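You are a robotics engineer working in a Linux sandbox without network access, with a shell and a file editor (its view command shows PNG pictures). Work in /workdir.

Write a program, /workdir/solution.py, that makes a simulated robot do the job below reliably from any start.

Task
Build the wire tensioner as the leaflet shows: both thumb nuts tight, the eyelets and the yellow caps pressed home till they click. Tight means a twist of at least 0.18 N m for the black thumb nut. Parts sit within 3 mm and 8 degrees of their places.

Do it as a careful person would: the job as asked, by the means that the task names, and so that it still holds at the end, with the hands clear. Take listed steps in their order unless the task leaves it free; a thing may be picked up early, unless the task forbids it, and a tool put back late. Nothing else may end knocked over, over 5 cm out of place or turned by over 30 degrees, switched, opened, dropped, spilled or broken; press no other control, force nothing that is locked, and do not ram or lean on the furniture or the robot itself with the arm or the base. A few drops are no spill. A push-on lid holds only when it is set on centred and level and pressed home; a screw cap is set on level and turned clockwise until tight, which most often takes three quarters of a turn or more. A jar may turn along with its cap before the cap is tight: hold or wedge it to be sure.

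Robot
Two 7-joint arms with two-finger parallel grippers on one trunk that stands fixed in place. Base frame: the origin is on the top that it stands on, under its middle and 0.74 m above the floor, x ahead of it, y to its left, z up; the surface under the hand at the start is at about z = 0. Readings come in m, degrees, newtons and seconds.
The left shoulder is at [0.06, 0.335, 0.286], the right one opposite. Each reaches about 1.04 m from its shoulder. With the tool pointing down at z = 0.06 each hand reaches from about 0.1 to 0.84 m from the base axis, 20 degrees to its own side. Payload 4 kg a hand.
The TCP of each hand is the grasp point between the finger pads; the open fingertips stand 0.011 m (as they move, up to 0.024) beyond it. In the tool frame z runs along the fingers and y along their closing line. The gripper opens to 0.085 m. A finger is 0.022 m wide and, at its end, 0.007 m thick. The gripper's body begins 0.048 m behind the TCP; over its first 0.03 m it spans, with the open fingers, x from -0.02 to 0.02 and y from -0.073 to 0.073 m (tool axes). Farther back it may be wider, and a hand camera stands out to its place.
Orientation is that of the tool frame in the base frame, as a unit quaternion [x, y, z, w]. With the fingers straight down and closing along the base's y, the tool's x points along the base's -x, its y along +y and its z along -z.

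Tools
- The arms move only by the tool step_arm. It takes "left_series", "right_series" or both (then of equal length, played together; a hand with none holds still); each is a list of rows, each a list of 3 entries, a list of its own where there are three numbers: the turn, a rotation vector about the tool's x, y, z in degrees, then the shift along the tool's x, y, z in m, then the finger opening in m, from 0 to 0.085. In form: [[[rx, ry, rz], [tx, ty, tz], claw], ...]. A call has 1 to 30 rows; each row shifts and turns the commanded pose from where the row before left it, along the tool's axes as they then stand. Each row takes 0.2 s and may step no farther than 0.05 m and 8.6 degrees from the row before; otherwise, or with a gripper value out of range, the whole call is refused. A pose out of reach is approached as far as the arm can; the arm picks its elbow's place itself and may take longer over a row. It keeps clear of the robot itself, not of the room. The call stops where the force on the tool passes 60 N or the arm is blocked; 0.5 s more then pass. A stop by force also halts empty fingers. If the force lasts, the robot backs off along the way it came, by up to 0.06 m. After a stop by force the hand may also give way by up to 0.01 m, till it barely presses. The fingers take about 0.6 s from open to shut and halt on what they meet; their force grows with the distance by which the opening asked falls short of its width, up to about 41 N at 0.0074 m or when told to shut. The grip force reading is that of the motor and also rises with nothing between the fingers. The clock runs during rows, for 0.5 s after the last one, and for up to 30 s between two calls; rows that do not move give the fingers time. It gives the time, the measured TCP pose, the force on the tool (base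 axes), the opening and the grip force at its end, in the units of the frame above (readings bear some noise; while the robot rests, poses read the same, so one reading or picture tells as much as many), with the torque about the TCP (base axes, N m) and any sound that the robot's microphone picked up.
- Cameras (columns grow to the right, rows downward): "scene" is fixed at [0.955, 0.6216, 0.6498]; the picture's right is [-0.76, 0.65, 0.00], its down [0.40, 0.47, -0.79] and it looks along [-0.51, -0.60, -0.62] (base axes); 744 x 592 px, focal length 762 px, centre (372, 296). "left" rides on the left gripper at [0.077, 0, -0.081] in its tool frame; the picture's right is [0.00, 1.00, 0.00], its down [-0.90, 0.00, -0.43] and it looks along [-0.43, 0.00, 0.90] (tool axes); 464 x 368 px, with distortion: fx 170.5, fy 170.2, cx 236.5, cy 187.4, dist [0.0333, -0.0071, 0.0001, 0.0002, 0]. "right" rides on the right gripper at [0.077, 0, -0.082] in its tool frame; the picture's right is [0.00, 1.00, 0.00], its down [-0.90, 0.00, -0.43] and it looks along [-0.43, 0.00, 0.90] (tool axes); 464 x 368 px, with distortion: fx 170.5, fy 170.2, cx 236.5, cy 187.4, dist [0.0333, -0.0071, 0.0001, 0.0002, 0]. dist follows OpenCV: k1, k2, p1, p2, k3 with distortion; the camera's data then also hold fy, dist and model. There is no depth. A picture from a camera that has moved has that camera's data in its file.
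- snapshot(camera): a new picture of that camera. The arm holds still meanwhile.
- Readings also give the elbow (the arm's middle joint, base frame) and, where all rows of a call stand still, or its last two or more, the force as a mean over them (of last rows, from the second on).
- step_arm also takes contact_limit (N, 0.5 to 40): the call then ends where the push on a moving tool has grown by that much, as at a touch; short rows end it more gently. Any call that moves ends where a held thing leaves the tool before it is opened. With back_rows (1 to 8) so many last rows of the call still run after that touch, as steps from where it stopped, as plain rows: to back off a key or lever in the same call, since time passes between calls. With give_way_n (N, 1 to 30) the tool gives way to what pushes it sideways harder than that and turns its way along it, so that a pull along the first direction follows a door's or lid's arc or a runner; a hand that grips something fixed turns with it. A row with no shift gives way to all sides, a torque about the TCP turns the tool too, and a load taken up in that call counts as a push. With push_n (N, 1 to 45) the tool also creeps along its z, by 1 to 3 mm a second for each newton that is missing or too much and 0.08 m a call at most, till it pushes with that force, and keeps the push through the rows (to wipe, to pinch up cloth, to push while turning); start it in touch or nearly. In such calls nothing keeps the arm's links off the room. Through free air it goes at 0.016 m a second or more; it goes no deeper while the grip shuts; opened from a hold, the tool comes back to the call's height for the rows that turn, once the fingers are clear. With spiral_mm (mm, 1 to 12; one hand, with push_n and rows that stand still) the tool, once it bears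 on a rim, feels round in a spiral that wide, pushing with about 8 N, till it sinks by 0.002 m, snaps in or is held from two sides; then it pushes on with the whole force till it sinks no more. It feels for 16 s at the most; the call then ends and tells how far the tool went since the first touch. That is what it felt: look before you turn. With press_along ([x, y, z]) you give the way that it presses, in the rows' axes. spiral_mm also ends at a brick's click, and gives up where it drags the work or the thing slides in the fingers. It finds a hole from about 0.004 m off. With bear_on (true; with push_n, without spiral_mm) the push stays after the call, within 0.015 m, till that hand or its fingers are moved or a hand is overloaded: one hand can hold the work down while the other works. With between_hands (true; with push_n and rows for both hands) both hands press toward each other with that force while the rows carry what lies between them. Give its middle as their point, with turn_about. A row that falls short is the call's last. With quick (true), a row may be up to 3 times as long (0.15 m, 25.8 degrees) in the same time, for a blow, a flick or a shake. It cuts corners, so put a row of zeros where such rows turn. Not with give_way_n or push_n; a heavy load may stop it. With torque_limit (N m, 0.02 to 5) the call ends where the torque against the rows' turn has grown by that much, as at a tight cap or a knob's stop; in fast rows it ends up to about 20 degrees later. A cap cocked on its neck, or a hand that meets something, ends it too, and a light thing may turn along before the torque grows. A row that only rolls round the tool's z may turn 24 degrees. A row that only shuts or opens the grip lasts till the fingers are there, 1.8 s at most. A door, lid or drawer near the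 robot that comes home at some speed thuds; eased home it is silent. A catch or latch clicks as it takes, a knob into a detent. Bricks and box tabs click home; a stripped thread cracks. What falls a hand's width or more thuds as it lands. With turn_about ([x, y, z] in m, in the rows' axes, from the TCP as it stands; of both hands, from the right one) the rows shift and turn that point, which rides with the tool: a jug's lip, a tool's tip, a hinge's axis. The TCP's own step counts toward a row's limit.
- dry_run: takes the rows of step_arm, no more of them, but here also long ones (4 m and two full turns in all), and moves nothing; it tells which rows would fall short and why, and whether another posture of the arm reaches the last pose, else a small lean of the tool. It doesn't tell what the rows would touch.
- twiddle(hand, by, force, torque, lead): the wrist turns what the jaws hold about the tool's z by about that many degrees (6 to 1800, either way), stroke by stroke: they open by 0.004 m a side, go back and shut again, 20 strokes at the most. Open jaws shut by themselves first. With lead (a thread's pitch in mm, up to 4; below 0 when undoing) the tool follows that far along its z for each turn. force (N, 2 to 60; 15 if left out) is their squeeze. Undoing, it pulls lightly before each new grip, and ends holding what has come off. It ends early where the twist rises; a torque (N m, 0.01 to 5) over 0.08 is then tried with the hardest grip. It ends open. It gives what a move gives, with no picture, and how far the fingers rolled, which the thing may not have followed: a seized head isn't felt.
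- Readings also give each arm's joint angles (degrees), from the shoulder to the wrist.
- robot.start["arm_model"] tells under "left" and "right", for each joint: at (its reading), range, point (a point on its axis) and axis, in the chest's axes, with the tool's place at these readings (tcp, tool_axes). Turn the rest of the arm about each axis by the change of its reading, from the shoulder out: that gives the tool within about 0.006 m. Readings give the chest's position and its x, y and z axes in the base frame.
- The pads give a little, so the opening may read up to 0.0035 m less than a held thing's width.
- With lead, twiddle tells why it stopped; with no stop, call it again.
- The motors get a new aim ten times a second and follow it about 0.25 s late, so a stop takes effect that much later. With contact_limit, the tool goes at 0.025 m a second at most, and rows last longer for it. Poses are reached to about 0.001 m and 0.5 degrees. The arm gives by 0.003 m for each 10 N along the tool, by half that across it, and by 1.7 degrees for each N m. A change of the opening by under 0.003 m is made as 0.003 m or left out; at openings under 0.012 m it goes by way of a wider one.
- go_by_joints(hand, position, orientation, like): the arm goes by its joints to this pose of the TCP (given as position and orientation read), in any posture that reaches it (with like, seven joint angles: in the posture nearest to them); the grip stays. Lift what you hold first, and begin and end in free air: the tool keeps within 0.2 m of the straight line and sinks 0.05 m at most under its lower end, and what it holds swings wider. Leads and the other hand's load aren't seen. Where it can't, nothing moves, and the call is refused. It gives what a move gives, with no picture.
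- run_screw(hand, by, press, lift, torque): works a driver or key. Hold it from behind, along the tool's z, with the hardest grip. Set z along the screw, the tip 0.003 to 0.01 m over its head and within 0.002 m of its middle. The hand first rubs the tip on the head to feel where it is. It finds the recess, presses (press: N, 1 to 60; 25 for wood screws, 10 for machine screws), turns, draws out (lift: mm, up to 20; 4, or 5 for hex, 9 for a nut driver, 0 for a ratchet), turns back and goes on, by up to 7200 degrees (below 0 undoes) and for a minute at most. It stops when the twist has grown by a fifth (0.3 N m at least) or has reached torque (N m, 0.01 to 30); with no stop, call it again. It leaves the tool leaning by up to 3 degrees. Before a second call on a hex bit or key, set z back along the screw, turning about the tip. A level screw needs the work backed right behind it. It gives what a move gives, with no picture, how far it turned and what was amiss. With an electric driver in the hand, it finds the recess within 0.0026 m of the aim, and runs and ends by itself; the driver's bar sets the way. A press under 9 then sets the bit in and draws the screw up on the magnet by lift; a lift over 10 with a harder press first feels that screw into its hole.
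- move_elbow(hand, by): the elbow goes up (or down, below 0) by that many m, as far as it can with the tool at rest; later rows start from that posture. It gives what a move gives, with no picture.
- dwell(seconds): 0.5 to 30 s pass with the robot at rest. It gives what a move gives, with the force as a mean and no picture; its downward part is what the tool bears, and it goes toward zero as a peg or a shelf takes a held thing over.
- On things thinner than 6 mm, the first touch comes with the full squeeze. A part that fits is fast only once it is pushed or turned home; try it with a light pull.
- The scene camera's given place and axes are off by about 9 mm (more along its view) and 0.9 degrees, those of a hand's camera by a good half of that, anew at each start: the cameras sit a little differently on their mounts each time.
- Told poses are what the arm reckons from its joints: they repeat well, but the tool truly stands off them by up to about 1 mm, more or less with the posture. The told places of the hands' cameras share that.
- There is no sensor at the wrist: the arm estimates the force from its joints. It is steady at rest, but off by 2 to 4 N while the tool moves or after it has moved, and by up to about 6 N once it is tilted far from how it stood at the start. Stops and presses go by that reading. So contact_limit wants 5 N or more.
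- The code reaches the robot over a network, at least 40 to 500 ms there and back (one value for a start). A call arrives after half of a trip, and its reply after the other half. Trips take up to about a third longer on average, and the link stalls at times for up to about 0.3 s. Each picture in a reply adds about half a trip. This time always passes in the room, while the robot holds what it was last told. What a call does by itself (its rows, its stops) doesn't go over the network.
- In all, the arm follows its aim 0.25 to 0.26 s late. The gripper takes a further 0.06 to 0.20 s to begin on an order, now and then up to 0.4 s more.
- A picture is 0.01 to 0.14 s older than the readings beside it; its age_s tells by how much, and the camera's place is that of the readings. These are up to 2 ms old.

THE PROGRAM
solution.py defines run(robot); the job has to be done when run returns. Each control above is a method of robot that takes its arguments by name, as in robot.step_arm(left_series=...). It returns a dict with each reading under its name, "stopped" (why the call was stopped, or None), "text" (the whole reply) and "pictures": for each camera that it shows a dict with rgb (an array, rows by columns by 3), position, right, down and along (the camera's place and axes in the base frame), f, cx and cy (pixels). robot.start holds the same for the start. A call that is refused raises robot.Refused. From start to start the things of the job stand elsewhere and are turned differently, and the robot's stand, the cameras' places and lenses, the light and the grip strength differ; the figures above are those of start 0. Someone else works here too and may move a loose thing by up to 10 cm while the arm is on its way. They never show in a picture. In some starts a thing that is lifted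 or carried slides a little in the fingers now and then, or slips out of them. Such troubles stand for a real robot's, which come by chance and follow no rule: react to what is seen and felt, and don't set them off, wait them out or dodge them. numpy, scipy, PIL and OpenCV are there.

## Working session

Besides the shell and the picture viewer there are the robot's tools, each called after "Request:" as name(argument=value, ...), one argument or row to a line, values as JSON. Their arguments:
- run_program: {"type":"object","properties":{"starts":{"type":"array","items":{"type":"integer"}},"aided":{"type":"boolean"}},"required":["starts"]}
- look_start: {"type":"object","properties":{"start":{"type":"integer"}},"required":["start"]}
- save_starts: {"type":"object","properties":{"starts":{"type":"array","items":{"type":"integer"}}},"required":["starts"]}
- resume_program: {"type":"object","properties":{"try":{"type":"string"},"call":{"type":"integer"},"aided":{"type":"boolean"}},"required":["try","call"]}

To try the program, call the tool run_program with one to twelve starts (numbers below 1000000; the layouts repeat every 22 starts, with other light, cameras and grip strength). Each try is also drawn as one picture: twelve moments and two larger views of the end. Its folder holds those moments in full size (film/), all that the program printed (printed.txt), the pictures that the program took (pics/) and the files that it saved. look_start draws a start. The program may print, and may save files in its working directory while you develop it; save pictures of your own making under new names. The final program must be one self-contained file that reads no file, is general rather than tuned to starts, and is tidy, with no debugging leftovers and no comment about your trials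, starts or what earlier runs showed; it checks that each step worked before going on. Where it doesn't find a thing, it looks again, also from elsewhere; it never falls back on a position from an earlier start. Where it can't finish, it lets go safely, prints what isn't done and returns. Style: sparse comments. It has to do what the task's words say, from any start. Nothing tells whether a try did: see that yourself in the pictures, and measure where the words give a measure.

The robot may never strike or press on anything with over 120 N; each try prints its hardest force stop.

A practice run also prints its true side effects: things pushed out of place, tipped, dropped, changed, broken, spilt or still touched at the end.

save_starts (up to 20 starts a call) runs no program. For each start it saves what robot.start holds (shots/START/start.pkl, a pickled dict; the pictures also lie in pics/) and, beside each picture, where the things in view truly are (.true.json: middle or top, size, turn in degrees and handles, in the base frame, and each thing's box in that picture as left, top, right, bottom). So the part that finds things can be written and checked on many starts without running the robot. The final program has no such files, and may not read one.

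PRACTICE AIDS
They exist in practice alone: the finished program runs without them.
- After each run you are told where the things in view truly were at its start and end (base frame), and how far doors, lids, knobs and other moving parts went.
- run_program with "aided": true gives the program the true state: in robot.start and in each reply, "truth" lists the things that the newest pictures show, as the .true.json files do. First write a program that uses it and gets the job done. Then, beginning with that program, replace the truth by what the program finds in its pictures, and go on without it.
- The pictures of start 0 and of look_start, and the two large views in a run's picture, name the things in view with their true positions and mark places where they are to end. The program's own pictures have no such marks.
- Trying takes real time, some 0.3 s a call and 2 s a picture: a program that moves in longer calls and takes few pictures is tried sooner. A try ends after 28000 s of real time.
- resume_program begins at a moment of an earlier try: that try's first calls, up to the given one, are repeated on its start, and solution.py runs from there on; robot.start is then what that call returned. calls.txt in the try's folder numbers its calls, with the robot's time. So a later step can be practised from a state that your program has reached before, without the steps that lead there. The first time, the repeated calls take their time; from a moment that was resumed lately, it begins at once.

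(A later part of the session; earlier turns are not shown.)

Request:
run_program(
  starts=[246,247,248,249,250,251,252,253,254,255,256,259],
)

```text
start 246: the program ran to its end; ended at 983 s after 596 calls; force stops 0; side effects: none; picture: runs/066_start246/film.png
truly, at the start (base frame, m): tensioner plate middle [0.295, 0.0, 0.029], turned -90.0 degrees; steel pressure disc middle [0.418, 0.365, 0.004], turned -22.0 degrees; white wiper pad middle [0.163, 0.308, 0.005], turned 61.0 degrees; white wiper pad middle [0.26, 0.324, 0.005], turned 103.0 degrees; steel pressure disc middle [0.189, 0.206, 0.004], turned -160.0 degrees; tension wheel middle [0.513, 0.15, 0.008], turned 14.0 degrees; orange dancer arm middle [0.11, 0.028, 0.016], turned -121.0 degrees; pink guide pulley middle [0.121, -0.157, 0.006], turned 2.0 degrees; pink guide pulley middle [0.465, 0.012, 0.006], turned -53.0 degrees; black thumb nut middle [0.166, 0.145, 0.008], turned -29.0 degrees; black thumb nut middle [0.366, -0.218, 0.008], turned -117.0 degrees; yellow retaining cap middle [0.281, -0.306, 0.007], turned -97.0 degrees; yellow retaining cap middle [0.401, -0.268, 0.007], turned -138.0 degrees; red wire eyelet middle [0.178, 0.078, 0.007], turned 102.0 degrees; red wire eyelet middle [0.437, -0.191, 0.007], turned 174.0 degrees; leaflet middle [0.68, -0.116, 0.133], turned -96.0 degrees
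truly, at the end (base frame, m): tensioner plate middle [0.296, 0.0, 0.029], turned -90.0 degrees; steel pressure disc middle [0.261, 0.075, 0.046], turned 69.0 degrees; white wiper pad middle [0.26, 0.075, 0.037], turned 82.0 degrees; white wiper pad middle [0.26, 0.075, 0.027], turned 90.0 degrees; steel pressure disc middle [0.261, 0.075, 0.018], turned -174.0 degrees; tension wheel middle [0.325, 0.011, 0.022], turned 14.0 degrees; orange dancer arm middle [0.306, -0.085, 0.028], turned -146.0 degrees; pink guide pulley middle [0.271, -0.11, 0.029], turned -39.0 degrees; pink guide pulley middle [0.253, -0.03, 0.02], turned -68.0 degrees; black thumb nut middle [0.261, 0.075, 0.058], turned -82.0 degrees; black thumb nut middle [0.326, 0.012, 0.039], turned -100.0 degrees; yellow retaining cap middle [0.271, -0.11, 0.042], turned 24.0 degrees; yellow retaining cap middle [0.253, -0.03, 0.033], turned -82.0 degrees; yellow retaining cap middle [0.34, -0.062, 0.029], turned -137.0 degrees; red wire eyelet middle [0.261, 0.132, 0.023], turned 90.0 degrees; red wire eyelet middle [0.346, -0.132, 0.023], turned 90.0 degrees
the tensioner is built

start 247: the program ran to its end; ended at 988 s after 598 calls; force stops 0; side effects: none; picture: runs/066_start247/film.png
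truly, at the start (base frame, m): tensioner plate middle [0.295, -0.1, 0.029], turned -90.0 degrees; steel pressure disc middle [0.425, 0.05, 0.004], turned 163.0 degrees; white wiper pad middle [0.275, 0.296, 0.005], turned 77.0 degrees; white wiper pad middle [0.109, 0.083, 0.005], turned -76.0 degrees; steel pressure disc middle [0.515, -0.133, 0.004], turned 145.0 degrees; tension wheel middle [0.345, 0.15, 0.008], turned -141.0 degrees; orange dancer arm middle [0.194, -0.337, 0.016], turned -107.0 degrees; pink guide pulley middle [0.428, -0.037, 0.006], turned 173.0 degrees; pink guide pulley middle [0.407, -0.296, 0.006], turned -35.0 degrees; black thumb nut middle [0.172, -0.036, 0.008], turned 17.0 degrees; black thumb nut middle [0.44, 0.181, 0.008], turned -163.0 degrees; yellow retaining cap middle [0.493, -0.357, 0.007], turned -21.0 degrees; yellow retaining cap middle [0.136, -0.153, 0.007], turned 81.0 degrees; yellow retaining cap middle [0.521, -0.228, 0.007], turned -27.0 degrees; red wire eyelet middle [0.513, 0.006, 0.007], turned 15.0 degrees; red wire eyelet middle [0.157, -0.112, 0.007], turned -1.0 degrees
truly, at the end (base frame, m): tensioner plate middle [0.295, -0.1, 0.029], turned -90.0 degrees; steel pressure disc middle [0.259, -0.025, 0.046], turned 179.0 degrees; white wiper pad middle [0.259, -0.024, 0.027], turned 59.0 degrees; white wiper pad middle [0.259, -0.025, 0.037], turned -96.0 degrees; tension wheel middle [0.325, -0.088, 0.022], turned -155.0 degrees; orange dancer arm middle [0.305, -0.184, 0.028], turned -147.0 degrees; pink guide pulley middle [0.252, -0.13, 0.02], turned 158.0 degrees; pink guide pulley middle [0.269, -0.208, 0.029], turned -150.0 degrees; black thumb nut middle [0.324, -0.088, 0.039], turned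 32.0 degrees; black thumb nut middle [0.259, -0.025, 0.058], turned 177.0 degrees; yellow retaining cap middle [0.269, -0.208, 0.042], turned 13.0 degrees; yellow retaining cap middle [0.253, -0.13, 0.033], turned 97.0 degrees; yellow retaining cap middle [0.34, -0.161, 0.029], turned -84.0 degrees; red wire eyelet middle [0.259, 0.032, 0.023], turned 91.0 degrees; red wire eyelet middle [0.345, -0.231, 0.023], turned -88.0 degrees
the tensioner is built

start 248: the program ran to its end; ended at 951 s after 569 calls; force stops 0; side effects: none; picture: runs/066_start248/film.png
truly, at the start (base frame, m): tensioner plate middle [0.3, -0.022, 0.029], turned -102.0 degrees; steel pressure disc middle [0.353, 0.288, 0.004], turned 14.0 degrees; white wiper pad middle [0.155, 0.131, 0.005], turned -37.0 degrees; white wiper pad middle [0.291, 0.347, 0.005], turned 96.0 degrees; steel pressure disc middle [0.478, 0.233, 0.004], turned -176.0 degrees; tension wheel middle [0.402, 0.37, 0.008], turned -169.0 degrees; orange dancer arm middle [0.208, -0.289, 0.016], turned -156.0 degrees; pink guide pulley middle [0.148, -0.043, 0.006], turned 102.0 degrees; pink guide pulley middle [0.463, -0.147, 0.006], turned 170.0 degrees; black thumb nut middle [0.529, 0.22, 0.008], turned 90.0 degrees; black thumb nut middle [0.282, 0.254, 0.008], turned 96.0 degrees; yellow retaining cap middle [0.497, 0.019, 0.007], turned -119.0 degrees; yellow retaining cap middle [0.529, -0.019, 0.007], turned -32.0 degrees; yellow retaining cap middle [0.347, -0.314, 0.007], turned -81.0 degrees; red wire eyelet middle [0.464, -0.229, 0.007], turned -56.0 degrees; red wire eyelet middle [0.505, -0.091, 0.007], turned 20.0 degrees
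truly, at the end (base frame, m): tensioner plate middle [0.299, -0.022, 0.029], turned -101.0 degrees; steel pressure disc middle [0.28, 0.058, 0.018], turned 18.0 degrees; white wiper pad middle [0.28, 0.058, 0.027], turned -42.0 degrees; white wiper pad middle [0.28, 0.058, 0.037], turned 135.0 degrees; steel pressure disc middle [0.28, 0.058, 0.046], turned -141.0 degrees; tension wheel middle [0.33, -0.016, 0.022], turned -105.0 degrees; orange dancer arm middle [0.292, -0.107, 0.028], turned -159.0 degrees; pink guide pulley middle [0.251, -0.122, 0.029], turned -178.0 degrees; pink guide pulley middle [0.251, -0.043, 0.02], turned 160.0 degrees; black thumb nut middle [0.331, -0.016, 0.039], turned -159.0 degrees; black thumb nut middle [0.279, 0.058, 0.058], turned 43.0 degrees; yellow retaining cap middle [0.331, -0.092, 0.029], turned -146.0 degrees; yellow retaining cap middle [0.252, -0.043, 0.033], turned -43.0 degrees; yellow retaining cap middle [0.251, -0.122, 0.042], turned -86.0 degrees; red wire eyelet middle [0.322, -0.162, 0.023], turned 78.0 degrees
the tensioner is built

start 249: the program ran to its end; ended at 1142 s after 662 calls; force stops 0; side effects: none; picture: runs/066_start249/film.png
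truly, at the start (base frame, m): tensioner plate middle [0.445, 0.216, 0.029], turned -45.0 degrees; steel pressure disc middle [0.565, -0.029, 0.004], turned 16.0 degrees; white wiper pad middle [0.721, 0.116, 0.005], turned 51.0 degrees; white wiper pad middle [0.725, -0.019, 0.005], turned 63.0 degrees; steel pressure disc middle [0.799, 0.206, 0.004], turned 28.0 degrees; tension wheel middle [0.266, -0.155, 0.008], turned 72.0 degrees; orange dancer arm middle [0.161, 0.032, 0.016], turned -65.0 degrees; pink guide pulley middle [0.428, -0.003, 0.006], turned 134.0 degrees; pink guide pulley middle [0.17, -0.077, 0.006], turned -30.0 degrees; black thumb nut middle [0.651, 0.045, 0.008], turned 32.0 degrees; black thumb nut middle [0.556, -0.118, 0.008], turned 116.0 degrees; yellow retaining cap middle [0.091, 0.005, 0.007], turned 21.0 degrees; yellow retaining cap middle [0.22, -0.009, 0.007], turned -145.0 degrees; yellow retaining cap middle [0.404, -0.132, 0.007], turned 50.0 degrees; red wire eyelet middle [0.494, -0.117, 0.007], turned -4.0 degrees; red wire eyelet middle [0.505, -0.061, 0.007], turned 17.0 degrees
truly, at the end (base frame, m): tensioner plate middle [0.444, 0.216, 0.029], turned -45.0 degrees; steel pressure disc middle [0.366, 0.245, 0.018], turned 45.0 degrees; white wiper pad middle [0.367, 0.244, 0.037], turned 135.0 degrees; white wiper pad middle [0.367, 0.244, 0.027], turned 44.0 degrees; steel pressure disc middle [0.367, 0.244, 0.046], turned -66.0 degrees; tension wheel middle [0.457, 0.246, 0.022], turned 128.0 degrees; orange dancer arm middle [0.511, 0.164, 0.028], turned -102.0 degrees; pink guide pulley middle [0.436, 0.165, 0.02], turned 149.0 degrees; pink guide pulley middle [0.502, 0.122, 0.029], turned -45.0 degrees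; black thumb nut middle [0.457, 0.246, 0.039], turned 74.0 degrees; black thumb nut middle [0.367, 0.245, 0.058], turned 36.0 degrees; yellow retaining cap middle [0.502, 0.121, 0.042], turned 86.0 degrees; yellow retaining cap middle [0.52, 0.204, 0.029], turned -97.0 degrees; yellow retaining cap middle [0.436, 0.165, 0.033], turned 94.0 degrees; red wire eyelet middle [0.573, 0.158, 0.023], turned -45.0 degrees; red wire eyelet middle [0.327, 0.285, 0.023], turned -45.0 degrees
the eyelet slipped out of the fingers
the cap is not where it was
the tensioner is built

start 250: the program ran to its end; ended at 1150 s after 684 calls; force stops 0; side effects: none; picture: runs/066_start250/film.png
truly, at the start (base frame, m): tensioner plate middle [0.245, 0.15, 0.029], turned -90.0 degrees; steel pressure disc middle [0.036, 0.234, 0.004], turned 176.0 degrees; white wiper pad middle [0.169, 0.376, 0.005], turned -160.0 degrees; white wiper pad middle [0.301, 0.425, 0.005], turned 149.0 degrees; steel pressure disc middle [0.372, 0.184, 0.004], turned -166.0 degrees; tension wheel middle [0.381, 0.453, 0.008], turned 48.0 degrees; orange dancer arm middle [0.288, -0.104, 0.016], turned 123.0 degrees; pink guide pulley middle [0.279, -0.241, 0.006], turned 148.0 degrees; black thumb nut middle [0.493, 0.167, 0.008], turned -84.0 degrees; black thumb nut middle [0.423, -0.056, 0.008], turned -34.0 degrees; yellow retaining cap middle [0.462, 0.114, 0.007], turned 18.0 degrees; yellow retaining cap middle [0.434, 0.176, 0.007], turned -16.0 degrees; yellow retaining cap middle [0.345, 0.136, 0.007], turned -69.0 degrees; red wire eyelet middle [0.079, 0.125, 0.007], turned -114.0 degrees; red wire eyelet middle [0.16, -0.071, 0.007], turned -120.0 degrees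; leaflet middle [0.632, 0.199, 0.133], turned -89.0 degrees
truly, at the end (base frame, m): tensioner plate middle [0.245, 0.15, 0.029], turned -90.0 degrees; steel pressure disc middle [0.21, 0.225, 0.046], turned -50.0 degrees; white wiper pad middle [0.21, 0.225, 0.027], turned -120.0 degrees; white wiper pad middle [0.21, 0.225, 0.037], turned -180.0 degrees; steel pressure disc middle [0.21, 0.225, 0.018], turned -151.0 degrees; tension wheel middle [0.275, 0.162, 0.022], turned 47.0 degrees; orange dancer arm middle [0.255, 0.065, 0.028], turned -146.0 degrees; pink guide pulley middle [0.203, 0.12, 0.02], turned -136.0 degrees; pink guide pulley middle [0.22, 0.04, 0.029], turned 78.0 degrees; black thumb nut middle [0.21, 0.225, 0.058], turned 176.0 degrees; black thumb nut middle [0.275, 0.162, 0.039], turned -2.0 degrees; yellow retaining cap middle [0.29, 0.088, 0.029], turned 21.0 degrees; yellow retaining cap middle [0.203, 0.12, 0.033], turned 0.0 degrees; yellow retaining cap middle [0.22, 0.04, 0.042], turned 26.0 degrees; red wire eyelet middle [0.295, 0.018, 0.024], turned -90.0 degrees; red wire eyelet middle [0.21, 0.282, 0.023], turned -90.0 degrees
the tensioner is built

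start 251: the program ran to its end; ended at 1295 s after 701 calls; force stops 0; side effects: none; picture: runs/066_start251/film.png
truly, at the start (base frame, m): tensioner plate middle [0.245, 0.1, 0.029], turned -90.0 degrees; steel pressure disc middle [0.178, 0.305, 0.004], turned -104.0 degrees; white wiper pad middle [0.465, 0.16, 0.005], turned -174.0 degrees; white wiper pad middle [0.21, 0.459, 0.005], turned -97.0 degrees; steel pressure disc middle [0.242, 0.335, 0.004], turned 67.0 degrees; tension wheel middle [0.341, 0.336, 0.008], turned -179.0 degrees; orange dancer arm middle [0.107, 0.102, 0.016], turned -105.0 degrees; pink guide pulley middle [0.377, -0.212, 0.006], turned -123.0 degrees; pink guide pulley middle [0.386, 0.086, 0.006], turned -141.0 degrees; black thumb nut middle [0.476, 0.328, 0.008], turned -161.0 degrees; black thumb nut middle [0.477, 0.043, 0.008], turned 159.0 degrees; yellow retaining cap middle [0.405, 0.2, 0.007], turned 146.0 degrees; yellow retaining cap middle [0.25, -0.159, 0.007], turned -49.0 degrees; yellow retaining cap middle [0.129, -0.152, 0.007], turned -78.0 degrees; red wire eyelet middle [0.1, 0.005, 0.007], turned 110.0 degrees; red wire eyelet middle [0.177, -0.11, 0.007], turned -103.0 degrees
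truly, at the end (base frame, m): tensioner plate middle [0.245, 0.098, 0.029], turned -90.0 degrees; steel pressure disc middle [0.21, 0.173, 0.046], turned 0.0 degrees; white wiper pad middle [0.21, 0.173, 0.027], turned -155.0 degrees; white wiper pad middle [0.21, 0.173, 0.037], turned -31.0 degrees; steel pressure disc middle [0.21, 0.173, 0.018], turned 67.0 degrees; tension wheel middle [0.275, 0.11, 0.022], turned 76.0 degrees; orange dancer arm middle [0.255, 0.014, 0.028], turned -148.0 degrees; pink guide pulley middle [0.203, 0.068, 0.02], turned -166.0 degrees; pink guide pulley middle [0.218, -0.009, 0.029], turned 90.0 degrees; black thumb nut middle [0.275, 0.11, 0.039], turned -99.0 degrees; black thumb nut middle [0.21, 0.173, 0.058], turned 70.0 degrees; yellow retaining cap middle [0.203, 0.068, 0.033], turned 161.0 degrees; yellow retaining cap middle [0.29, 0.036, 0.029], turned -22.0 degrees; yellow retaining cap middle [0.218, -0.009, 0.042], turned -75.0 degrees; red wire eyelet middle [0.295, -0.034, 0.023], turned -90.0 degrees; red wire eyelet middle [0.21, 0.23, 0.023], turned -90.0 degrees
the fingers missed the nut
the tensioner is built

start 252: the program ran to its end; ended at 1180 s after 616 calls; force stops 0; side effects: none; picture: runs/066_start252/film.png
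truly, at the start (base frame, m): tensioner plate middle [0.55, -0.055, 0.029], turned 0.0 degrees; steel pressure disc middle [0.453, -0.268, 0.004], turned -35.0 degrees; white wiper pad middle [0.538, -0.223, 0.005], turned -40.0 degrees; white wiper pad middle [0.447, 0.09, 0.005], turned 156.0 degrees; steel pressure disc middle [0.338, 0.147, 0.004], turned -37.0 degrees; tension wheel middle [0.323, 0.006, 0.008], turned -129.0 degrees; orange dancer arm middle [0.74, -0.232, 0.016], turned -9.0 degrees; pink guide pulley middle [0.574, 0.163, 0.006], turned 2.0 degrees; pink guide pulley middle [0.912, -0.01, 0.006], turned -47.0 degrees; black thumb nut middle [0.644, 0.168, 0.008], turned 9.0 degrees; black thumb nut middle [0.22, 0.022, 0.008], turned 91.0 degrees; yellow retaining cap middle [0.827, 0.118, 0.007], turned 156.0 degrees; yellow retaining cap middle [0.64, -0.199, 0.007], turned -163.0 degrees; yellow retaining cap middle [0.744, 0.106, 0.007], turned -80.0 degrees; red wire eyelet middle [0.551, 0.083, 0.007], turned -111.0 degrees; red wire eyelet middle [0.748, -0.107, 0.007], turned 83.0 degrees
truly, at the end (base frame, m): tensioner plate middle [0.55, -0.055, 0.029], turned 0.0 degrees; steel pressure disc middle [0.474, -0.09, 0.046], turned -19.0 degrees; white wiper pad middle [0.475, -0.09, 0.037], turned -29.0 degrees; white wiper pad middle [0.475, -0.09, 0.027], turned 143.0 degrees; steel pressure disc middle [0.474, -0.09, 0.018], turned -67.0 degrees; tension wheel middle [0.538, -0.025, 0.022], turned -144.0 degrees; orange dancer arm middle [0.634, -0.045, 0.028], turned -58.0 degrees; pink guide pulley middle [0.58, -0.097, 0.02], turned -29.0 degrees; pink guide pulley middle [0.657, -0.082, 0.029], turned 134.0 degrees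; black thumb nut middle [0.475, -0.09, 0.058], turned -56.0 degrees; black thumb nut middle [0.538, -0.025, 0.039], turned 59.0 degrees; yellow retaining cap middle [0.657, -0.082, 0.042], turned 176.0 degrees; yellow retaining cap middle [0.58, -0.097, 0.033], turned -148.0 degrees; yellow retaining cap middle [0.612, -0.01, 0.029], turned 24.0 degrees; red wire eyelet middle [0.682, -0.005, 0.023], turned 180.0 degrees; red wire eyelet middle [0.418, -0.09, 0.023], turned 0.0 degrees
the pad needs another grip
the tensioner is built

start 253: the program ran to its end; ended at 959 s after 566 calls; force stops 0; side effects: none; picture: runs/066_start253/film.png
truly, at the start (base frame, m): tensioner plate middle [0.45, 0.055, 0.029], turned 180.0 degrees; steel pressure disc middle [0.514, -0.15, 0.004], turned -68.0 degrees; white wiper pad middle [0.675, 0.058, 0.005], turned -124.0 degrees; white wiper pad middle [0.66, -0.077, 0.005], turned -31.0 degrees; steel pressure disc middle [0.698, 0.207, 0.004], turned -180.0 degrees; tension wheel middle [0.554, -0.077, 0.008], turned -6.0 degrees; orange dancer arm middle [0.16, 0.168, 0.016], turned -150.0 degrees; pink guide pulley middle [0.251, 0.094, 0.006], turned -50.0 degrees; pink guide pulley middle [0.194, 0.001, 0.006], turned -73.0 degrees; black thumb nut middle [0.754, 0.009, 0.008], turned 72.0 degrees; black thumb nut middle [0.822, 0.099, 0.008], turned -39.0 degrees; yellow retaining cap middle [0.25, -0.058, 0.007], turned -165.0 degrees; yellow retaining cap middle [0.33, 0.24, 0.007], turned 75.0 degrees; yellow retaining cap middle [0.39, 0.157, 0.007], turned -174.0 degrees; red wire eyelet middle [0.427, 0.222, 0.007], turned 111.0 degrees; red wire eyelet middle [0.627, -0.156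, 0.007], turned 51.0 degrees
truly, at the end (base frame, m): tensioner plate middle [0.45, 0.055, 0.029], turned 180.0 degrees; steel pressure disc middle [0.524, 0.09, 0.018], turned -37.0 degrees; white wiper pad middle [0.525, 0.09, 0.037], turned -117.0 degrees; white wiper pad middle [0.525, 0.09, 0.027], turned 1.0 degrees; steel pressure disc middle [0.525, 0.089, 0.046], turned 165.0 degrees; tension wheel middle [0.462, 0.025, 0.022], turned 9.0 degrees; orange dancer arm middle [0.364, 0.045, 0.028], turned 124.0 degrees; pink guide pulley middle [0.42, 0.096, 0.02], turned -63.0 degrees; pink guide pulley middle [0.34, 0.08, 0.029], turned -38.0 degrees; black thumb nut middle [0.525, 0.09, 0.058], turned -27.0 degrees; black thumb nut middle [0.462, 0.025, 0.039], turned -143.0 degrees; yellow retaining cap middle [0.34, 0.081, 0.042], turned -146.0 degrees; yellow retaining cap middle [0.42, 0.097, 0.033], turned 61.0 degrees; yellow retaining cap middle [0.388, 0.01, 0.029], turned 156.0 degrees; red wire eyelet middle [0.582, 0.09, 0.023], turned -180.0 degrees; red wire eyelet middle [0.318, 0.005, 0.023], turned 0.0 degrees
the fingers missed the nut
the lever needs another grip
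the tensioner is built

start 254: the program ran to its end; ended at 1240 s after 735 calls; force stops 0; side effects: none; picture: runs/066_start254/film.png
truly, at the start (base frame, m): tensioner plate middle [0.233, 0.058, 0.029], turned 174.0 degrees; steel pressure disc middle [0.01, 0.192, 0.004], turned -118.0 degrees; white wiper pad middle [0.123, 0.242, 0.005], turned 92.0 degrees; white wiper pad middle [0.377, 0.263, 0.005], turned 113.0 degrees; steel pressure disc middle [0.307, 0.219, 0.004], turned -102.0 degrees; tension wheel middle [0.292, 0.338, 0.008], turned 32.0 degrees; orange dancer arm middle [0.018, -0.203, 0.016], turned -3.0 degrees; pink guide pulley middle [0.167, -0.137, 0.006], turned -111.0 degrees; pink guide pulley middle [0.415, -0.179, 0.006], turned -59.0 degrees; black thumb nut middle [0.17, 0.327, 0.008], turned -28.0 degrees; black thumb nut middle [0.263, -0.113, 0.008], turned -147.0 degrees; yellow retaining cap middle [0.087, -0.124, 0.007], turned 24.0 degrees; yellow retaining cap middle [0.266, -0.328, 0.007], turned 0.0 degrees; yellow retaining cap middle [0.201, -0.065, 0.007], turned 175.0 degrees; red wire eyelet middle [0.387, -0.359, 0.007], turned 180.0 degrees; red wire eyelet middle [0.447, -0.035, 0.007], turned 171.0 degrees
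truly, at the end (base frame, m): tensioner plate middle [0.233, 0.058, 0.029], turned 175.0 degrees; steel pressure disc middle [0.311, 0.086, 0.046], turned 147.0 degrees; white wiper pad middle [0.311, 0.086, 0.037], turned 168.0 degrees; white wiper pad middle [0.311, 0.086, 0.027], turned 112.0 degrees; steel pressure disc middle [0.311, 0.085, 0.018], turned -106.0 degrees; tension wheel middle [0.242, 0.027, 0.022], turned 11.0 degrees; orange dancer arm middle [0.147, 0.055, 0.028], turned 119.0 degrees; pink guide pulley middle [0.126, 0.092, 0.029], turned -32.0 degrees; pink guide pulley middle [0.207, 0.102, 0.02], turned -19.0 degrees; black thumb nut middle [0.242, 0.027, 0.039], turned 56.0 degrees; black thumb nut middle [0.311, 0.086, 0.058], turned 166.0 degrees; yellow retaining cap middle [0.125, 0.093, 0.042], turned 66.0 degrees; yellow retaining cap middle [0.167, 0.019, 0.029], turned 41.0 degrees; yellow retaining cap middle [0.207, 0.103, 0.033], turned -115.0 degrees; red wire eyelet middle [0.368, 0.081, 0.023], turned 175.0 degrees; red wire eyelet middle [0.097, 0.021, 0.023], turned -5.0 degrees
the pad slipped out of the fingers
the wheel slipped out of the fingers
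the cap slipped out of the fingers
the cap is not where it was
the tensioner is built

start 255: the program ran to its end; ended at 1128 s after 681 calls; force stops 0; side effects: none; picture: runs/066_start255/film.png
truly, at the start (base frame, m): tensioner plate middle [0.295, -0.05, 0.029], turned -90.0 degrees; steel pressure disc middle [0.448, -0.014, 0.004], turned 139.0 degrees; white wiper pad middle [0.297, 0.226, 0.005], turned -11.0 degrees; white wiper pad middle [0.49, 0.202, 0.005], turned 94.0 degrees; steel pressure disc middle [0.304, 0.305, 0.004], turned 35.0 degrees; tension wheel middle [0.383, 0.295, 0.008], turned -105.0 degrees; orange dancer arm middle [0.186, -0.418, 0.016], turned 89.0 degrees; pink guide pulley middle [0.339, -0.318, 0.006], turned -44.0 degrees; pink guide pulley middle [0.044, -0.148, 0.006], turned -153.0 degrees; black thumb nut middle [0.091, 0.126, 0.008], turned -58.0 degrees; black thumb nut middle [0.42, 0.11, 0.008], turned 59.0 degrees; yellow retaining cap middle [0.522, -0.229, 0.007], turned -173.0 degrees; yellow retaining cap middle [0.151, -0.259, 0.007], turned 155.0 degrees; red wire eyelet middle [0.5, -0.298, 0.007], turned -151.0 degrees; red wire eyelet middle [0.15, 0.061, 0.007], turned -32.0 degrees; leaflet middle [0.673, -0.039, 0.133], turned -93.0 degrees
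truly, at the end (base frame, m): tensioner plate middle [0.295, -0.05, 0.029], turned -90.0 degrees; steel pressure disc middle [0.261, 0.025, 0.046], turned 155.0 degrees; white wiper pad middle [0.26, 0.025, 0.037], turned 110.0 degrees; steel pressure disc middle [0.26, 0.025, 0.018], turned 20.0 degrees; tension wheel middle [0.325, -0.038, 0.022], turned -120.0 degrees; orange dancer arm middle [0.306, -0.136, 0.028], turned -146.0 degrees; pink guide pulley middle [0.269, -0.161, 0.029], turned -100.0 degrees; pink guide pulley middle [0.253, -0.08, 0.02], turned -123.0 degrees; black thumb nut middle [0.325, -0.038, 0.039], turned -101.0 degrees; black thumb nut middle [0.26, 0.025, 0.058], turned 36.0 degrees; yellow retaining cap middle [0.34, -0.112, 0.029], turned -51.0 degrees; yellow retaining cap middle [0.253, -0.08, 0.033], turned 107.0 degrees; yellow retaining cap middle [0.27, -0.16, 0.042], turned 172.0 degrees; red wire eyelet middle [0.345, -0.182, 0.023], turned 90.0 degrees; red wire eyelet middle [0.26, 0.082, 0.024], turned -90.0 degrees
no clear way for the left arm
the dancer arm does not go on
the tensioner is built

start 256: the program ran to its end; ended at 1294 s after 726 calls; force stops 0; side effects: none; picture: runs/066_start256/film.png
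truly, at the start (base frame, m): tensioner plate middle [0.45, -0.055, 0.029], turned 0.0 degrees; steel pressure disc middle [0.151, 0.114, 0.004], turned 105.0 degrees; white wiper pad middle [0.382, 0.057, 0.005], turned 167.0 degrees; white wiper pad middle [0.424, 0.144, 0.005], turned 154.0 degrees; steel pressure disc middle [0.194, -0.16, 0.004], turned 58.0 degrees; tension wheel middle [0.208, 0.02, 0.008], turned 175.0 degrees; orange dancer arm middle [0.72, -0.27, 0.016], turned 44.0 degrees; pink guide pulley middle [0.517, 0.166, 0.006], turned -19.0 degrees; pink guide pulley middle [0.719, 0.042, 0.006], turned 129.0 degrees; black thumb nut middle [0.26, 0.124, 0.008], turned 110.0 degrees; black thumb nut middle [0.432, -0.215, 0.008], turned -164.0 degrees; yellow retaining cap middle [0.613, 0.131, 0.007], turned 112.0 degrees; yellow retaining cap middle [0.441, 0.055, 0.007], turned -121.0 degrees; yellow retaining cap middle [0.89, 0.046, 0.007], turned -71.0 degrees; red wire eyelet middle [0.709, 0.174, 0.007], turned 87.0 degrees; red wire eyelet middle [0.359, 0.114, 0.007], turned -32.0 degrees
truly, at the end (base frame, m): tensioner plate middle [0.45, -0.054, 0.029], turned 0.0 degrees; steel pressure disc middle [0.375, -0.088, 0.046], turned 73.0 degrees; white wiper pad middle [0.374, -0.088, 0.027], turned -122.0 degrees; white wiper pad middle [0.375, -0.088, 0.037], turned 88.0 degrees; steel pressure disc middle [0.375, -0.088, 0.018], turned 71.0 degrees; tension wheel middle [0.438, -0.023, 0.022], turned 158.0 degrees; orange dancer arm middle [0.534, -0.044, 0.028], turned -58.0 degrees; pink guide pulley middle [0.479, -0.096, 0.02], turned -19.0 degrees; pink guide pulley middle [0.557, -0.08, 0.029], turned 162.0 degrees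; black thumb nut middle [0.438, -0.024, 0.039], turned 93.0 degrees; black thumb nut middle [0.375, -0.088, 0.058], turned 88.0 degrees; yellow retaining cap middle [0.512, -0.009, 0.029], turned 22.0 degrees; yellow retaining cap middle [0.48, -0.096, 0.033], turned -131.0 degrees; yellow retaining cap middle [0.557, -0.081, 0.042], turned -23.0 degrees; red wire eyelet middle [0.318, -0.088, 0.023], turned -1.0 degrees; red wire eyelet middle [0.582, -0.004, 0.023], turned 179.0 degrees
the pad needs another grip
the pad needs another grip
the nut slipped out of the fingers
the tensioner is built

start 259: the program ran to its end; ended at 1172 s after 657 calls; force stops 0; side effects: none; picture: runs/066_start259/film.png
truly, at the start (base frame, m): tensioner plate middle [0.536, -0.167, 0.029], turned -143.0 degrees; steel pressure disc middle [0.546, 0.024, 0.004], turned 108.0 degrees; white wiper pad middle [0.404, 0.071, 0.005], turned 28.0 degrees; white wiper pad middle [0.295, -0.236, 0.005], turned -167.0 degrees; steel pressure disc middle [0.343, 0.112, 0.004], turned 96.0 degrees; tension wheel middle [0.283, -0.11, 0.008], turned 4.0 degrees; orange dancer arm middle [0.758, -0.226, 0.016], turned 60.0 degrees; pink guide pulley middle [0.522, 0.151, 0.006], turned 154.0 degrees; pink guide pulley middle [0.837, -0.169, 0.006], turned 171.0 degrees; black thumb nut middle [0.45, 0.166, 0.008], turned 101.0 degrees; black thumb nut middle [0.341, 0.056, 0.008], turned 68.0 degrees; yellow retaining cap middle [0.764, 0.203, 0.007], turned -177.0 degrees; yellow retaining cap middle [0.456, 0.064, 0.007], turned 73.0 degrees; yellow retaining cap middle [0.753, -0.122, 0.007], turned 79.0 degrees; red wire eyelet middle [0.622, 0.032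, 0.007], turned -14.0 degrees; red wire eyelet middle [0.931, 0.083, 0.007], turned -90.0 degrees
truly, at the end (base frame, m): tensioner plate middle [0.536, -0.167, 0.029], turned -142.0 degrees; steel pressure disc middle [0.574, -0.093, 0.018], turned 100.0 degrees; white wiper pad middle [0.574, -0.093, 0.027], turned 7.0 degrees; white wiper pad middle [0.574, -0.094, 0.037], turned -142.0 degrees; steel pressure disc middle [0.574, -0.094, 0.046], turned 59.0 degrees; tension wheel middle [0.563, -0.183, 0.022], turned 55.0 degrees; orange dancer arm middle [0.474, -0.227, 0.028], turned 162.0 degrees; pink guide pulley middle [0.486, -0.152, 0.02], turned 115.0 degrees; pink guide pulley middle [0.433, -0.214, 0.029], turned -85.0 degrees; black thumb nut middle [0.574, -0.093, 0.058], turned 74.0 degrees; black thumb nut middle [0.564, -0.183, 0.039], turned 33.0 degrees; yellow retaining cap middle [0.514, -0.24, 0.029], turned 25.0 degrees; yellow retaining cap middle [0.486, -0.152, 0.033], turned 51.0 degrees; yellow retaining cap middle [0.433, -0.214, 0.042], turned -148.0 degrees; red wire eyelet middle [0.619, -0.059, 0.023], turned -142.0 degrees; red wire eyelet middle [0.462, -0.287, 0.023], turned 37.0 degrees
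the tensioner is built
```

```bash
cd /workdir; cat endcrop.py postcrop.py lastpics.py; sed -n '/^PLATE_TOP/,$p' src/a_geometry.py | grep -n -i -A22 "LEVER_SEAT =" ; ls start0 start0/pics; cat start0/pics/000_scene.json | head -c 1500
```

```text
import cv2,glob,sys,numpy as np
ims=[]
for r in sys.argv[1:]:
    f=sorted(glob.glob(f'/workdir/runs/{r}/film/*.png'))[-1]; im=cv2.imread(f)
    b,g,rr=[im[...,i].astype(int) for i in range(3)]
    m=((b>g*1.3)&(b>rr*1.8)).astype(np.uint8); m=cv2.morphologyEx(m,cv2.MORPH_OPEN,np.ones((5,5)))
    n,l,st,c=cv2.connectedComponentsWithStats(cv2.dilate(m,np.ones((9,9)))); k=1+st[1:,4].argmax(); x,y,w,h=st[k,:4]
    s=max(w,h)//2+22; cx,cy=x+w//2,y+h//2-8
    crop=cv2.getRectSubPix(im,(2*int(s),2*int(s)),(float(cx),float(cy))); crop=cv2.resize(crop,(480,480),interpolation=cv2.INTER_CUBIC)
    cv2.putText(crop,r,(4,18),0,.6,(0,255,255),2); ims.append(crop)
while len(ims)%3: ims.append(ims[0]*0)
cv2.imwrite('/workdir/m.png',np.vstack([np.hstack(ims[i:i+3]) for i in range(0,len(ims),3)]))
"""postcrop.py RUN x y yaw [RUN x y yaw ...]: the latest wrist pictures that show post A / the IN eyelet / the caps"""
import sys, glob, cv2, json, os, numpy as np
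from vt import frame, carry
rows=[]; a=sys.argv[1:]
for r,x,y,yaw in zip(a[::4],a[1::4],a[2::4],a[3::4]):
    P=frame(float(x),float(y),0,float(yaw)); ims=[]
    fs=sorted([f for f in glob.glob(f'/workdir/runs/{r}/pics/*.png') if 'scene' not in f], key=lambda f:-int(os.path.basename(f).split('_')[0]))
    for p,n in (((-.075,-.035,.045),3),((.03,-.042,.03),1)):
        q=carry(P,np.array([p]))[0]; k=0
        for f in fs:
            j=json.load(open(f[:-3]+'json')); j=j.get('camera',j)
            d=q-np.array(j['position']); z=d@np.array(j['along'])
            if z<.05 or z>.3: continue
            u=j['cx']+j['f']*(d@np.array(j['right']))/z; v=j['cy']+j['f']*(d@np.array(j['down']))/z
            if not(40<u<424 and 35<v<215): continue
            c=cv2.getRectSubPix(cv2.imread(f),(130,130),(float(u),float(v))); c=cv2.resize(c,(390,390),interpolation=cv2.INTER_CUBIC)
            cv2.putText(c,r+' '+os.path.basename(f)[:-4],(4,18),0,.55,(0,255,255),2); ims.append(c); k+=1
            if k==n: break
    while len(ims)<4: ims.append(np.zeros((390,390,3),np.uint8))
    rows.append(np.hstack(ims))
cv2.imwrite('/workdir/m.png',np.vstack(rows))
import sys, glob, cv2, numpy as np, os
ims=[]
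for r in sys.argv[1:]:
    fs=sorted(glob.glob(f'/workdir/runs/{r}/pics/*.png'), key=lambda f:int(os.path.basename(f).split('_')[0]))
    im=cv2.imread(fs[-1]); im=cv2.resize(im,None,fx=1.4,fy=1.4,interpolation=cv2.INTER_CUBIC); cv2.putText(im,r,(4,18),0,.6,(0,255,255),2); ims.append(im)
while len(ims)%3: ims.append(ims[0]*0)
cv2.imwrite('/workdir/m.png',np.vstack([np.hstack(ims[i:i+3]) for i in range(0,len(ims),3)]))
32:LEVER_SEAT = frame(PIVOT[0] * MM, PIVOT[1] * MM, PLATE_TOP, -55) @ frame(41.5 * MM)
33-STEPS = [
34-    in_slot('eyelet in the IN slot', -132, -35),
35-    in_slot('eyelet in the OUT slot', 132, 50),
36-    on_post('lower steel disc', 'disc', POST_A, 14, 58.5),
37-    on_post('lower pad', 'pad', POST_A, 22, 58.5),
38-    on_post('upper pad', 'pad', POST_A, 32, 58.5),
39-    on_post('upper steel disc', 'disc', POST_A, 42, 58.5),
40-    on_post('tension wheel', 'wheel', POST_B, 14, 38.5),
41-    on_post('thumb nut over the discs', 'nut', POST_A, 50, 58.5, 6),
42-    on_post('thumb nut over the wheel', 'nut', POST_B, 30, 38.5, 6),
43-    Step('dancer arm', 'lever', LEVER_SEAT, 18 * MM),
44-    on_post('pulley on the plate', 'pulley', POST_C, 14, 34),
45-    on_post('pulley on the dancer arm', 'pulley', (LEVER_PIN, 0), 11, 32, on_lever=True),
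46-    on_post('cap over the plate pulley', 'cap', POST_C, 26, 34, 1.6),
47-    on_post('cap on the pivot', 'cap', PIVOT, 22, 30, 1.6),
48-    on_post('cap on the dancer arm', 'cap', (LEVER_PIN, 0), 23, 32, 1.6, on_lever=True),
49-]
50-
start0:
pics

start0/pics:
000_left.json
000_left.png
000_right.json
000_right.png
000_scene.json
000_scene.png
{"position": [0.955, 0.6216, 0.6498], "right": [-0.7606, 0.6492, 0.0], "down": [0.4, 0.4686, -0.7877], "along": [-0.5114, -0.5991, -0.6161], "f": 762.4, "cx": 372.0, "cy": 296.0, "age_s": 0.093}
```

View /workdir/start0/pics/000_scene.png

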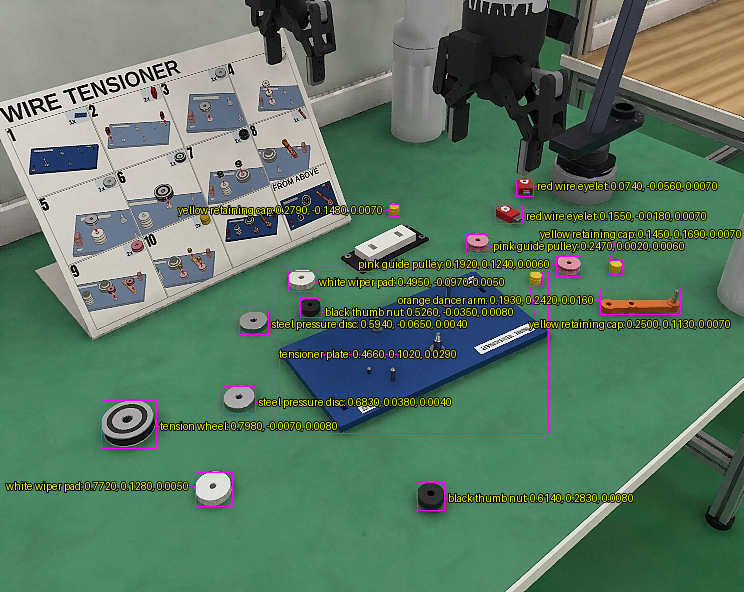

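```bash
cd /workdir; sed -n '140,365p' src/a_geometry.py
```

```text
            flat = np.transpose(grid([-half_length, half_length], [-half_width, half_width]))
        points += [np.c_[flat + (x, y), np.full(len(flat), z)] for z in (bottom, top)]
    return np.vstack(points)


def silhouette(prisms, tone, count=32):
    edges = []
    for prism in prisms:
        edge = rim(prism, tone, count)
        beside = edge[:, :3] + (edge[:, 3:6] - (0, 0, 1)) * .3 * MM
        edges.append(edge[np.all([distance(other, beside) > 0 for other in prisms], axis=0)])
    return np.vstack(edges)


# ---------------------------------------------------------------- grips

def tip_length(opening):
    """How far the fingertips stand beyond the TCP."""
    return np.sqrt(.057 ** 2 - (opening / 2 - .006) ** 2) - .033


@dataclass
class Grip:
    """The tool's pose in a part's frame, the width between the fingers there, and how the part is put down."""
    pose: np.ndarray
    width: float
    penalty: float
    rest: np.ndarray = field(default_factory=frame)

    @property
    def opening(self):
        return self.width + 13 * MM


def grips(width, tilts=(0,), headings=(0,), x=0., floor=1.7, penalty=0.):
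    """Grips round the upright line through `x`, the pads' lowest corner at `floor`; given in mm."""
    found = []
    for heading, tilt in zip(*grid(headings, tilts)):
        sine, cosine = np.sin(np.radians(tilt)), np.cos(np.radians(tilt))
        ahead, height = 13 * MM * sine * cosine, (floor + 11 * abs(sine)) * MM
        tips = frame(x * MM, yaw=heading) @ tool_frame(ahead, 0, height, 0, tilt)
        found.append(Grip(tips @ frame(z=-tip_length(width * MM)), width * MM, penalty + (tilt / 50) ** 2))
    return found


def pushes(top):
    """Shut fingertips flat on a part's top, or, where the hand has to lean, their lowest edge on its middle."""
    leaning = [grips(1, [tilt], x=x, floor=top, penalty=10.)[0] for tilt, x in ((-20, -6.2), (20, 6.2), (35, 2.9))]
    return grips(1, floor=top) + leaning


def fingertips():
    """Tool poses, upright or leaning any way, with the lowest edge of the shut fingertips at the origin."""
    heading, tilt, roll = grid(np.arange(0, 360, 15), (0, -20, 20, -35, 35, -45), (0, -30, 30, -50, 50))
    hands = tool_frame(0, 0, 0, heading, tilt) @ frame(roll=roll)
    return hands @ frame(*(np.sign(hands[:, 2, :2].round(3)) * (10 * MM, 6 * MM)).T, -tip_length(0))


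def righting_grips(kind, pose):
    """Grips on a part that lies askew. Turning the hand about their closing line stands it up, or nearly;
    where that can't be done at once, it is first put down on its side in a free place."""
    leans, topples_at = np.arange(-100, 101, 10), min(10 + 12 * kind.width * MM / kind.height, 45)
    leans = leans[(abs(leans) < topples_at) | (abs(leans) >= 80) & (pose[2, 2] < .3)]
    tilt, depth, side, lean = grid(range(-180, 180, 10), (-2, 0, 2, 4, 7), range(-12, 13, 3), leans)
    tips, hull = tool_frame(0, 0, 0, 0, tilt) @ frame(side * MM, 0, depth * MM), corners(kind.prisms)
    upward = np.degrees(np.arctan2(pose[2, 1], pose[2, 0]))
    pinches = [(frame(x * MM, 0, (bottom + top) / 2 * MM, heading + upward * kind.is_round), top - bottom, width, 0)
               for x, bottom, top, heading, width in kind.pinches]
    if abs(pose[2, 2]) < .5:
        yaw = upward if kind.is_round else 90 * round(upward / 90)
        by_faces = frame(z=kind.height / 2, yaw=yaw, pitch=90) @ frame(yaw=90)
        pinches.append((by_faces, kind.width, kind.height / MM, 9))
    found = {}
    for (n, (pinch, length, width, dislike)), back in product(enumerate(pinches), (0, 180)):
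        pinch = pinch @ frame(yaw=back)
        line = carry(inv(tips), np.linspace(-.5, .5, 15)[:, None] * (0, 0, length * MM)) / MM
        held = ((abs(line[..., 0]) < 11) & (line[..., 2] < 0)).mean(1)
        rests = frame(yaw=yaw_of(pinch), pitch=lean) @ frame_from((0, 0, 0), pinch[:3, :3])
        rests = raised(rests, -carry(rests, hull)[..., 2].min(1))
        taken, put = pose @ pinch @ tips, rests @ pinch @ tips
        spare = taken[:, 2, 3] - 11 * MM * abs(taken[:, 2, 0]) - carry(pose, hull)[:, 2].min()
        hover = np.maximum(1.7 * MM - put[:, 2, 3] + 11 * MM * abs(put[:, 2, 0]), 0)
        able = ((held * length > 4.5) & (spare > 1.5 * MM) & (hover < 5 * MM) & (taken[:, 2, 2] < -.55)
                & (put[:, 2, 2] < -.55) & (put[:, 2, 0] > -.55))
        penalty = (dislike + 3 * (1 - held) + np.minimum((lean / 20) ** 2, 8 + abs(abs(lean) - 90) / 10)
                   + hover / MM / 2 + 1.5 * put[:, 2, 0] ** 2 + 6 * taken[:, 2, 1] ** 2)
        for i in sorted(np.flatnonzero(able), key=lambda i: -penalty[i]):
            tool = pinch @ tips[i] @ frame(z=-tip_length(width * MM))
            found[n, back, tilt[i], depth[i]] = Grip(tool, width * MM, penalty[i], raised(rests[i], hover[i]))
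    return list(found.values())


# ---------------------------------------------------------------- the parts (mm), each lying on z = 0

ON_GROUND, LIGHT, STEEL, DARK = (1, -.7, -.3), (1, 0, 0), (1, -.4, -.2), (-.7, -.3, 0)
BLUE_ON_GREEN, WHITE_ON_BLUE, WHITE_ON_RED = (0, -1, 1), (.6, .4, 0), (0, .5, .5)
TILTS = (-30, -15, 0, 15, 25, 35, 45, 55)


@dataclass
class Kind:
    """`turns` leave the part looking the same; it is fitted in a `fitting` grip and may be moved in a `moving` one.
    To tell how it lies: the `body` that shows its colour, and dark or steel `marks` (x, z, the side they face).
    `pinches` (x, bottom, top, heading, width) are upright lines across which it can be held however it lies."""
    colour: str
    length: float
    width: float
    prisms: list
    outline: np.ndarray
    turns: np.ndarray
    fitting: list
    moving: list
    body: list
    marks: list
    pinches: list
    reversible: bool

    @property
    def height(self):
        return self.prisms[0][6]

    @property
    def is_round(self):
        return self.length == self.width


def bore(x, top):
    return [(x, 0, -1), (x, top, 1)]


def round_kind(colour, diameter, height, tone, floor=1.7, hub=0):
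    prisms = [cylinder(0, 0, diameter / 2, hub, height)] + [cylinder(0, 0, 7, 0, hub)] * bool(hub)
    moving = grips(diameter, TILTS, floor=floor) + grips(diameter, headings=(0, 180), x=6.5, floor=floor, penalty=1.)
    outline, turns = ring(0, 0, diameter / 2, height, tone), frame(yaw=np.arange(0, 360, 15))
    return Kind(colour, diameter, diameter, prisms, outline, turns, grips(diameter, floor=floor), moving,
                prisms, bore(0, height), [(0, hub, height, 0, diameter)], not hub)


def eyelet_kind():
    prisms = [block(-4, 0, 32, 22, .5, 12.5), block(16, 0, 8, 11, 4, 9)]
    outline = np.vstack([silhouette(prisms[:1], ON_GROUND), silhouette(prisms, ON_GROUND, 10)[-6:],
                         ring(-10, 0, 7, 13, WHITE_ON_RED, 16)])
    # The fingers point toward the tongue, so that a quarter turn brings it down with the hand still above the plate.
    fitting = (grips(22, (45, 50, 55, 58), x=-4, penalty=-1.) + grips(22, (-30, -35, -40), [180], x=-6))
    moving = (grips(22, TILTS, (0, 180), x=-4) + grips(40, TILTS, (90, 270), penalty=.5)
              + grips(22, (0, 15), (0, 180), x=-4, floor=9, penalty=2.5))
    marks, pinches = bore(-14.5, 13) + bore(-5.5, 13) + [(18, 6.5, 0)], [(-4, 0, 13, 0, 22), (0, 3, 10, 90, 40)]
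    return Kind('red', 32, 22, prisms, outline, frame(z=np.array([0, 13 * MM]), roll=[0, 180]), fitting, moving,
                prisms[:1], marks, pinches, True)


def lever_kind():
    body = [block(1, 0, 85, 16, 0, 8), cylinder(-41.5, 0, 10, 0, 10), cylinder(LEVER_PIN, 0, 8, 0, 11)]
    outline = np.vstack([silhouette(body, ON_GROUND, 28), ring(-41.5, 0, 3.5, 10, DARK, 12),
                         ring(-11.5, 0, 3.2, 8, DARK, 12)])
    moving = [grip for x in (-17, 0, 20) for grip in grips(16, TILTS, (0, 180), x=x, penalty=abs(x) / 100)]
    moving += grips(6, TILTS, range(0, 360, 30), x=LEVER_PIN, floor=13.5, penalty=2.)
    marks = bore(-41.5, 10) + bore(-11.5, 8) + [(LEVER_PIN, z, 0) for z in (20, 28)]
    pinches = [(x, 0, 8, 0, 16) for x in (-17, 0, 20)] + [(LEVER_PIN, 19, 32, 90, 6)]
    return Kind('orange', 103, 16, body + [cylinder(LEVER_PIN, 0, 3, 0, 32)], outline, frame()[None],
                grips(16, headings=(0, 180), x=-18), moving, body, marks, pinches, False)


LEVER_PIN, THREAD_PITCH = 43.5, 1.
KINDS = {
    'eyelet': eyelet_kind(),
    'disc': replace(round_kind('plain', 36, 8, STEEL), body=[cylinder(0, 0, 18, 7, 8)]),
    'pad': round_kind('plain', 36, 10, LIGHT, floor=2.5),
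    'wheel': round_kind('plain', 56, 16, LIGHT),
    'nut': round_kind('plain', 26, 16, ON_GROUND, hub=7),
    'lever': lever_kind(),
    'pulley': round_kind('pink', 32, 12, LIGHT),
    'cap': replace(round_kind('yellow', 16, 14, LIGHT), marks=[(0, 0, -1)], reversible=False),
}
LOOKALIKE, CLICKING = ('disc', 'pad'), ('eyelet', 'cap')

PLATE_TOP = 12 * MM
POST_A, POST_B, POST_C, PIVOT, STOP_PIN = (-75, -35), (-12, 30), (30, -42), (62, 45), (79.2, 20.4)
PLATE = [block(0, 0, 300, 150, 0, 12), cylinder(*POST_A, 3, 0, 58.5), cylinder(*POST_B, 5, 0, 38.5),
         cylinder(*POST_C, 3, 0, 34), cylinder(*PIVOT, 3, 0, 30), cylinder(*STOP_PIN, 2.5, 0, 20)]
LABELS = [block(-95, 58, 85, 14.3, 12, 12), block(-132, -60, 16.3, 10.6, 12, 12), block(108, 66, 22.6, 10.6, 12, 12)]
PLATE_OUTLINE = np.vstack([rim(PLATE[0], BLUE_ON_GREEN, 120)]
                          + [rim(label, WHITE_ON_BLUE, n) for label, n in zip(LABELS, (36, 12, 12))])

LEAFLET_WIDTH, LEAFLET_DEPTH, LEAFLET_FACE, LEAFLET_SLOPE = 420, 193, 323, 55


@dataclass(eq=False)
class Step:
    """`seat` is the part's final pose on the plate or the lever; it meets its post `entry` above that
    and comes to rest `rest` above it, before it is pressed or screwed home."""
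    name: str
    kind: str
    seat: np.ndarray
    entry: float
    rest: float = 0.
    on_lever: bool = False


def on_post(name, kind, post, bottom, tip, rest=0., on_lever=False):
    return Step(name, kind, frame(post[0] * MM, post[1] * MM, bottom * MM), (tip - bottom) * MM, rest * MM, on_lever)


def in_slot(name, x, y):
    return Step(name, 'eyelet', frame((x - 6.5) * MM, y * MM, 23 * MM, pitch=90), 9 * MM, 4 * MM)


LEVER_SEAT = frame(PIVOT[0] * MM, PIVOT[1] * MM, PLATE_TOP, -55) @ frame(41.5 * MM)
STEPS = [
    in_slot('eyelet in the IN slot', -132, -35),
    in_slot('eyelet in the OUT slot', 132, 50),
    on_post('lower steel disc', 'disc', POST_A, 14, 58.5),
    on_post('lower pad', 'pad', POST_A, 22, 58.5),
    on_post('upper pad', 'pad', POST_A, 32, 58.5),
    on_post('upper steel disc', 'disc', POST_A, 42, 58.5),
    on_post('tension wheel', 'wheel', POST_B, 14, 38.5),
    on_post('thumb nut over the discs', 'nut', POST_A, 50, 58.5, 6),
    on_post('thumb nut over the wheel', 'nut', POST_B, 30, 38.5, 6),
    Step('dancer arm', 'lever', LEVER_SEAT, 18 * MM),
    on_post('pulley on the plate', 'pulley', POST_C, 14, 34),
    on_post('pulley on the dancer arm', 'pulley', (LEVER_PIN, 0), 11, 32, on_lever=True),
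    on_post('cap over the plate pulley', 'cap', POST_C, 26, 34, 1.6),
    on_post('cap on the pivot', 'cap', PIVOT, 22, 30, 1.6),
    on_post('cap on the dancer arm', 'cap', (LEVER_PIN, 0), 23, 32, 1.6, on_lever=True),
]
```

```bash
cd /workdir; python endcrop.py 066_start247 066_start248 066_start255 066_start251 066_start252 066_start256; cp m.png m1.png; python postcrop.py 066_start247 .295 -.1 -90 066_start248 .299 -.022 -101 066_start255 .295 -.05 -90
```

```text
(no output)
```

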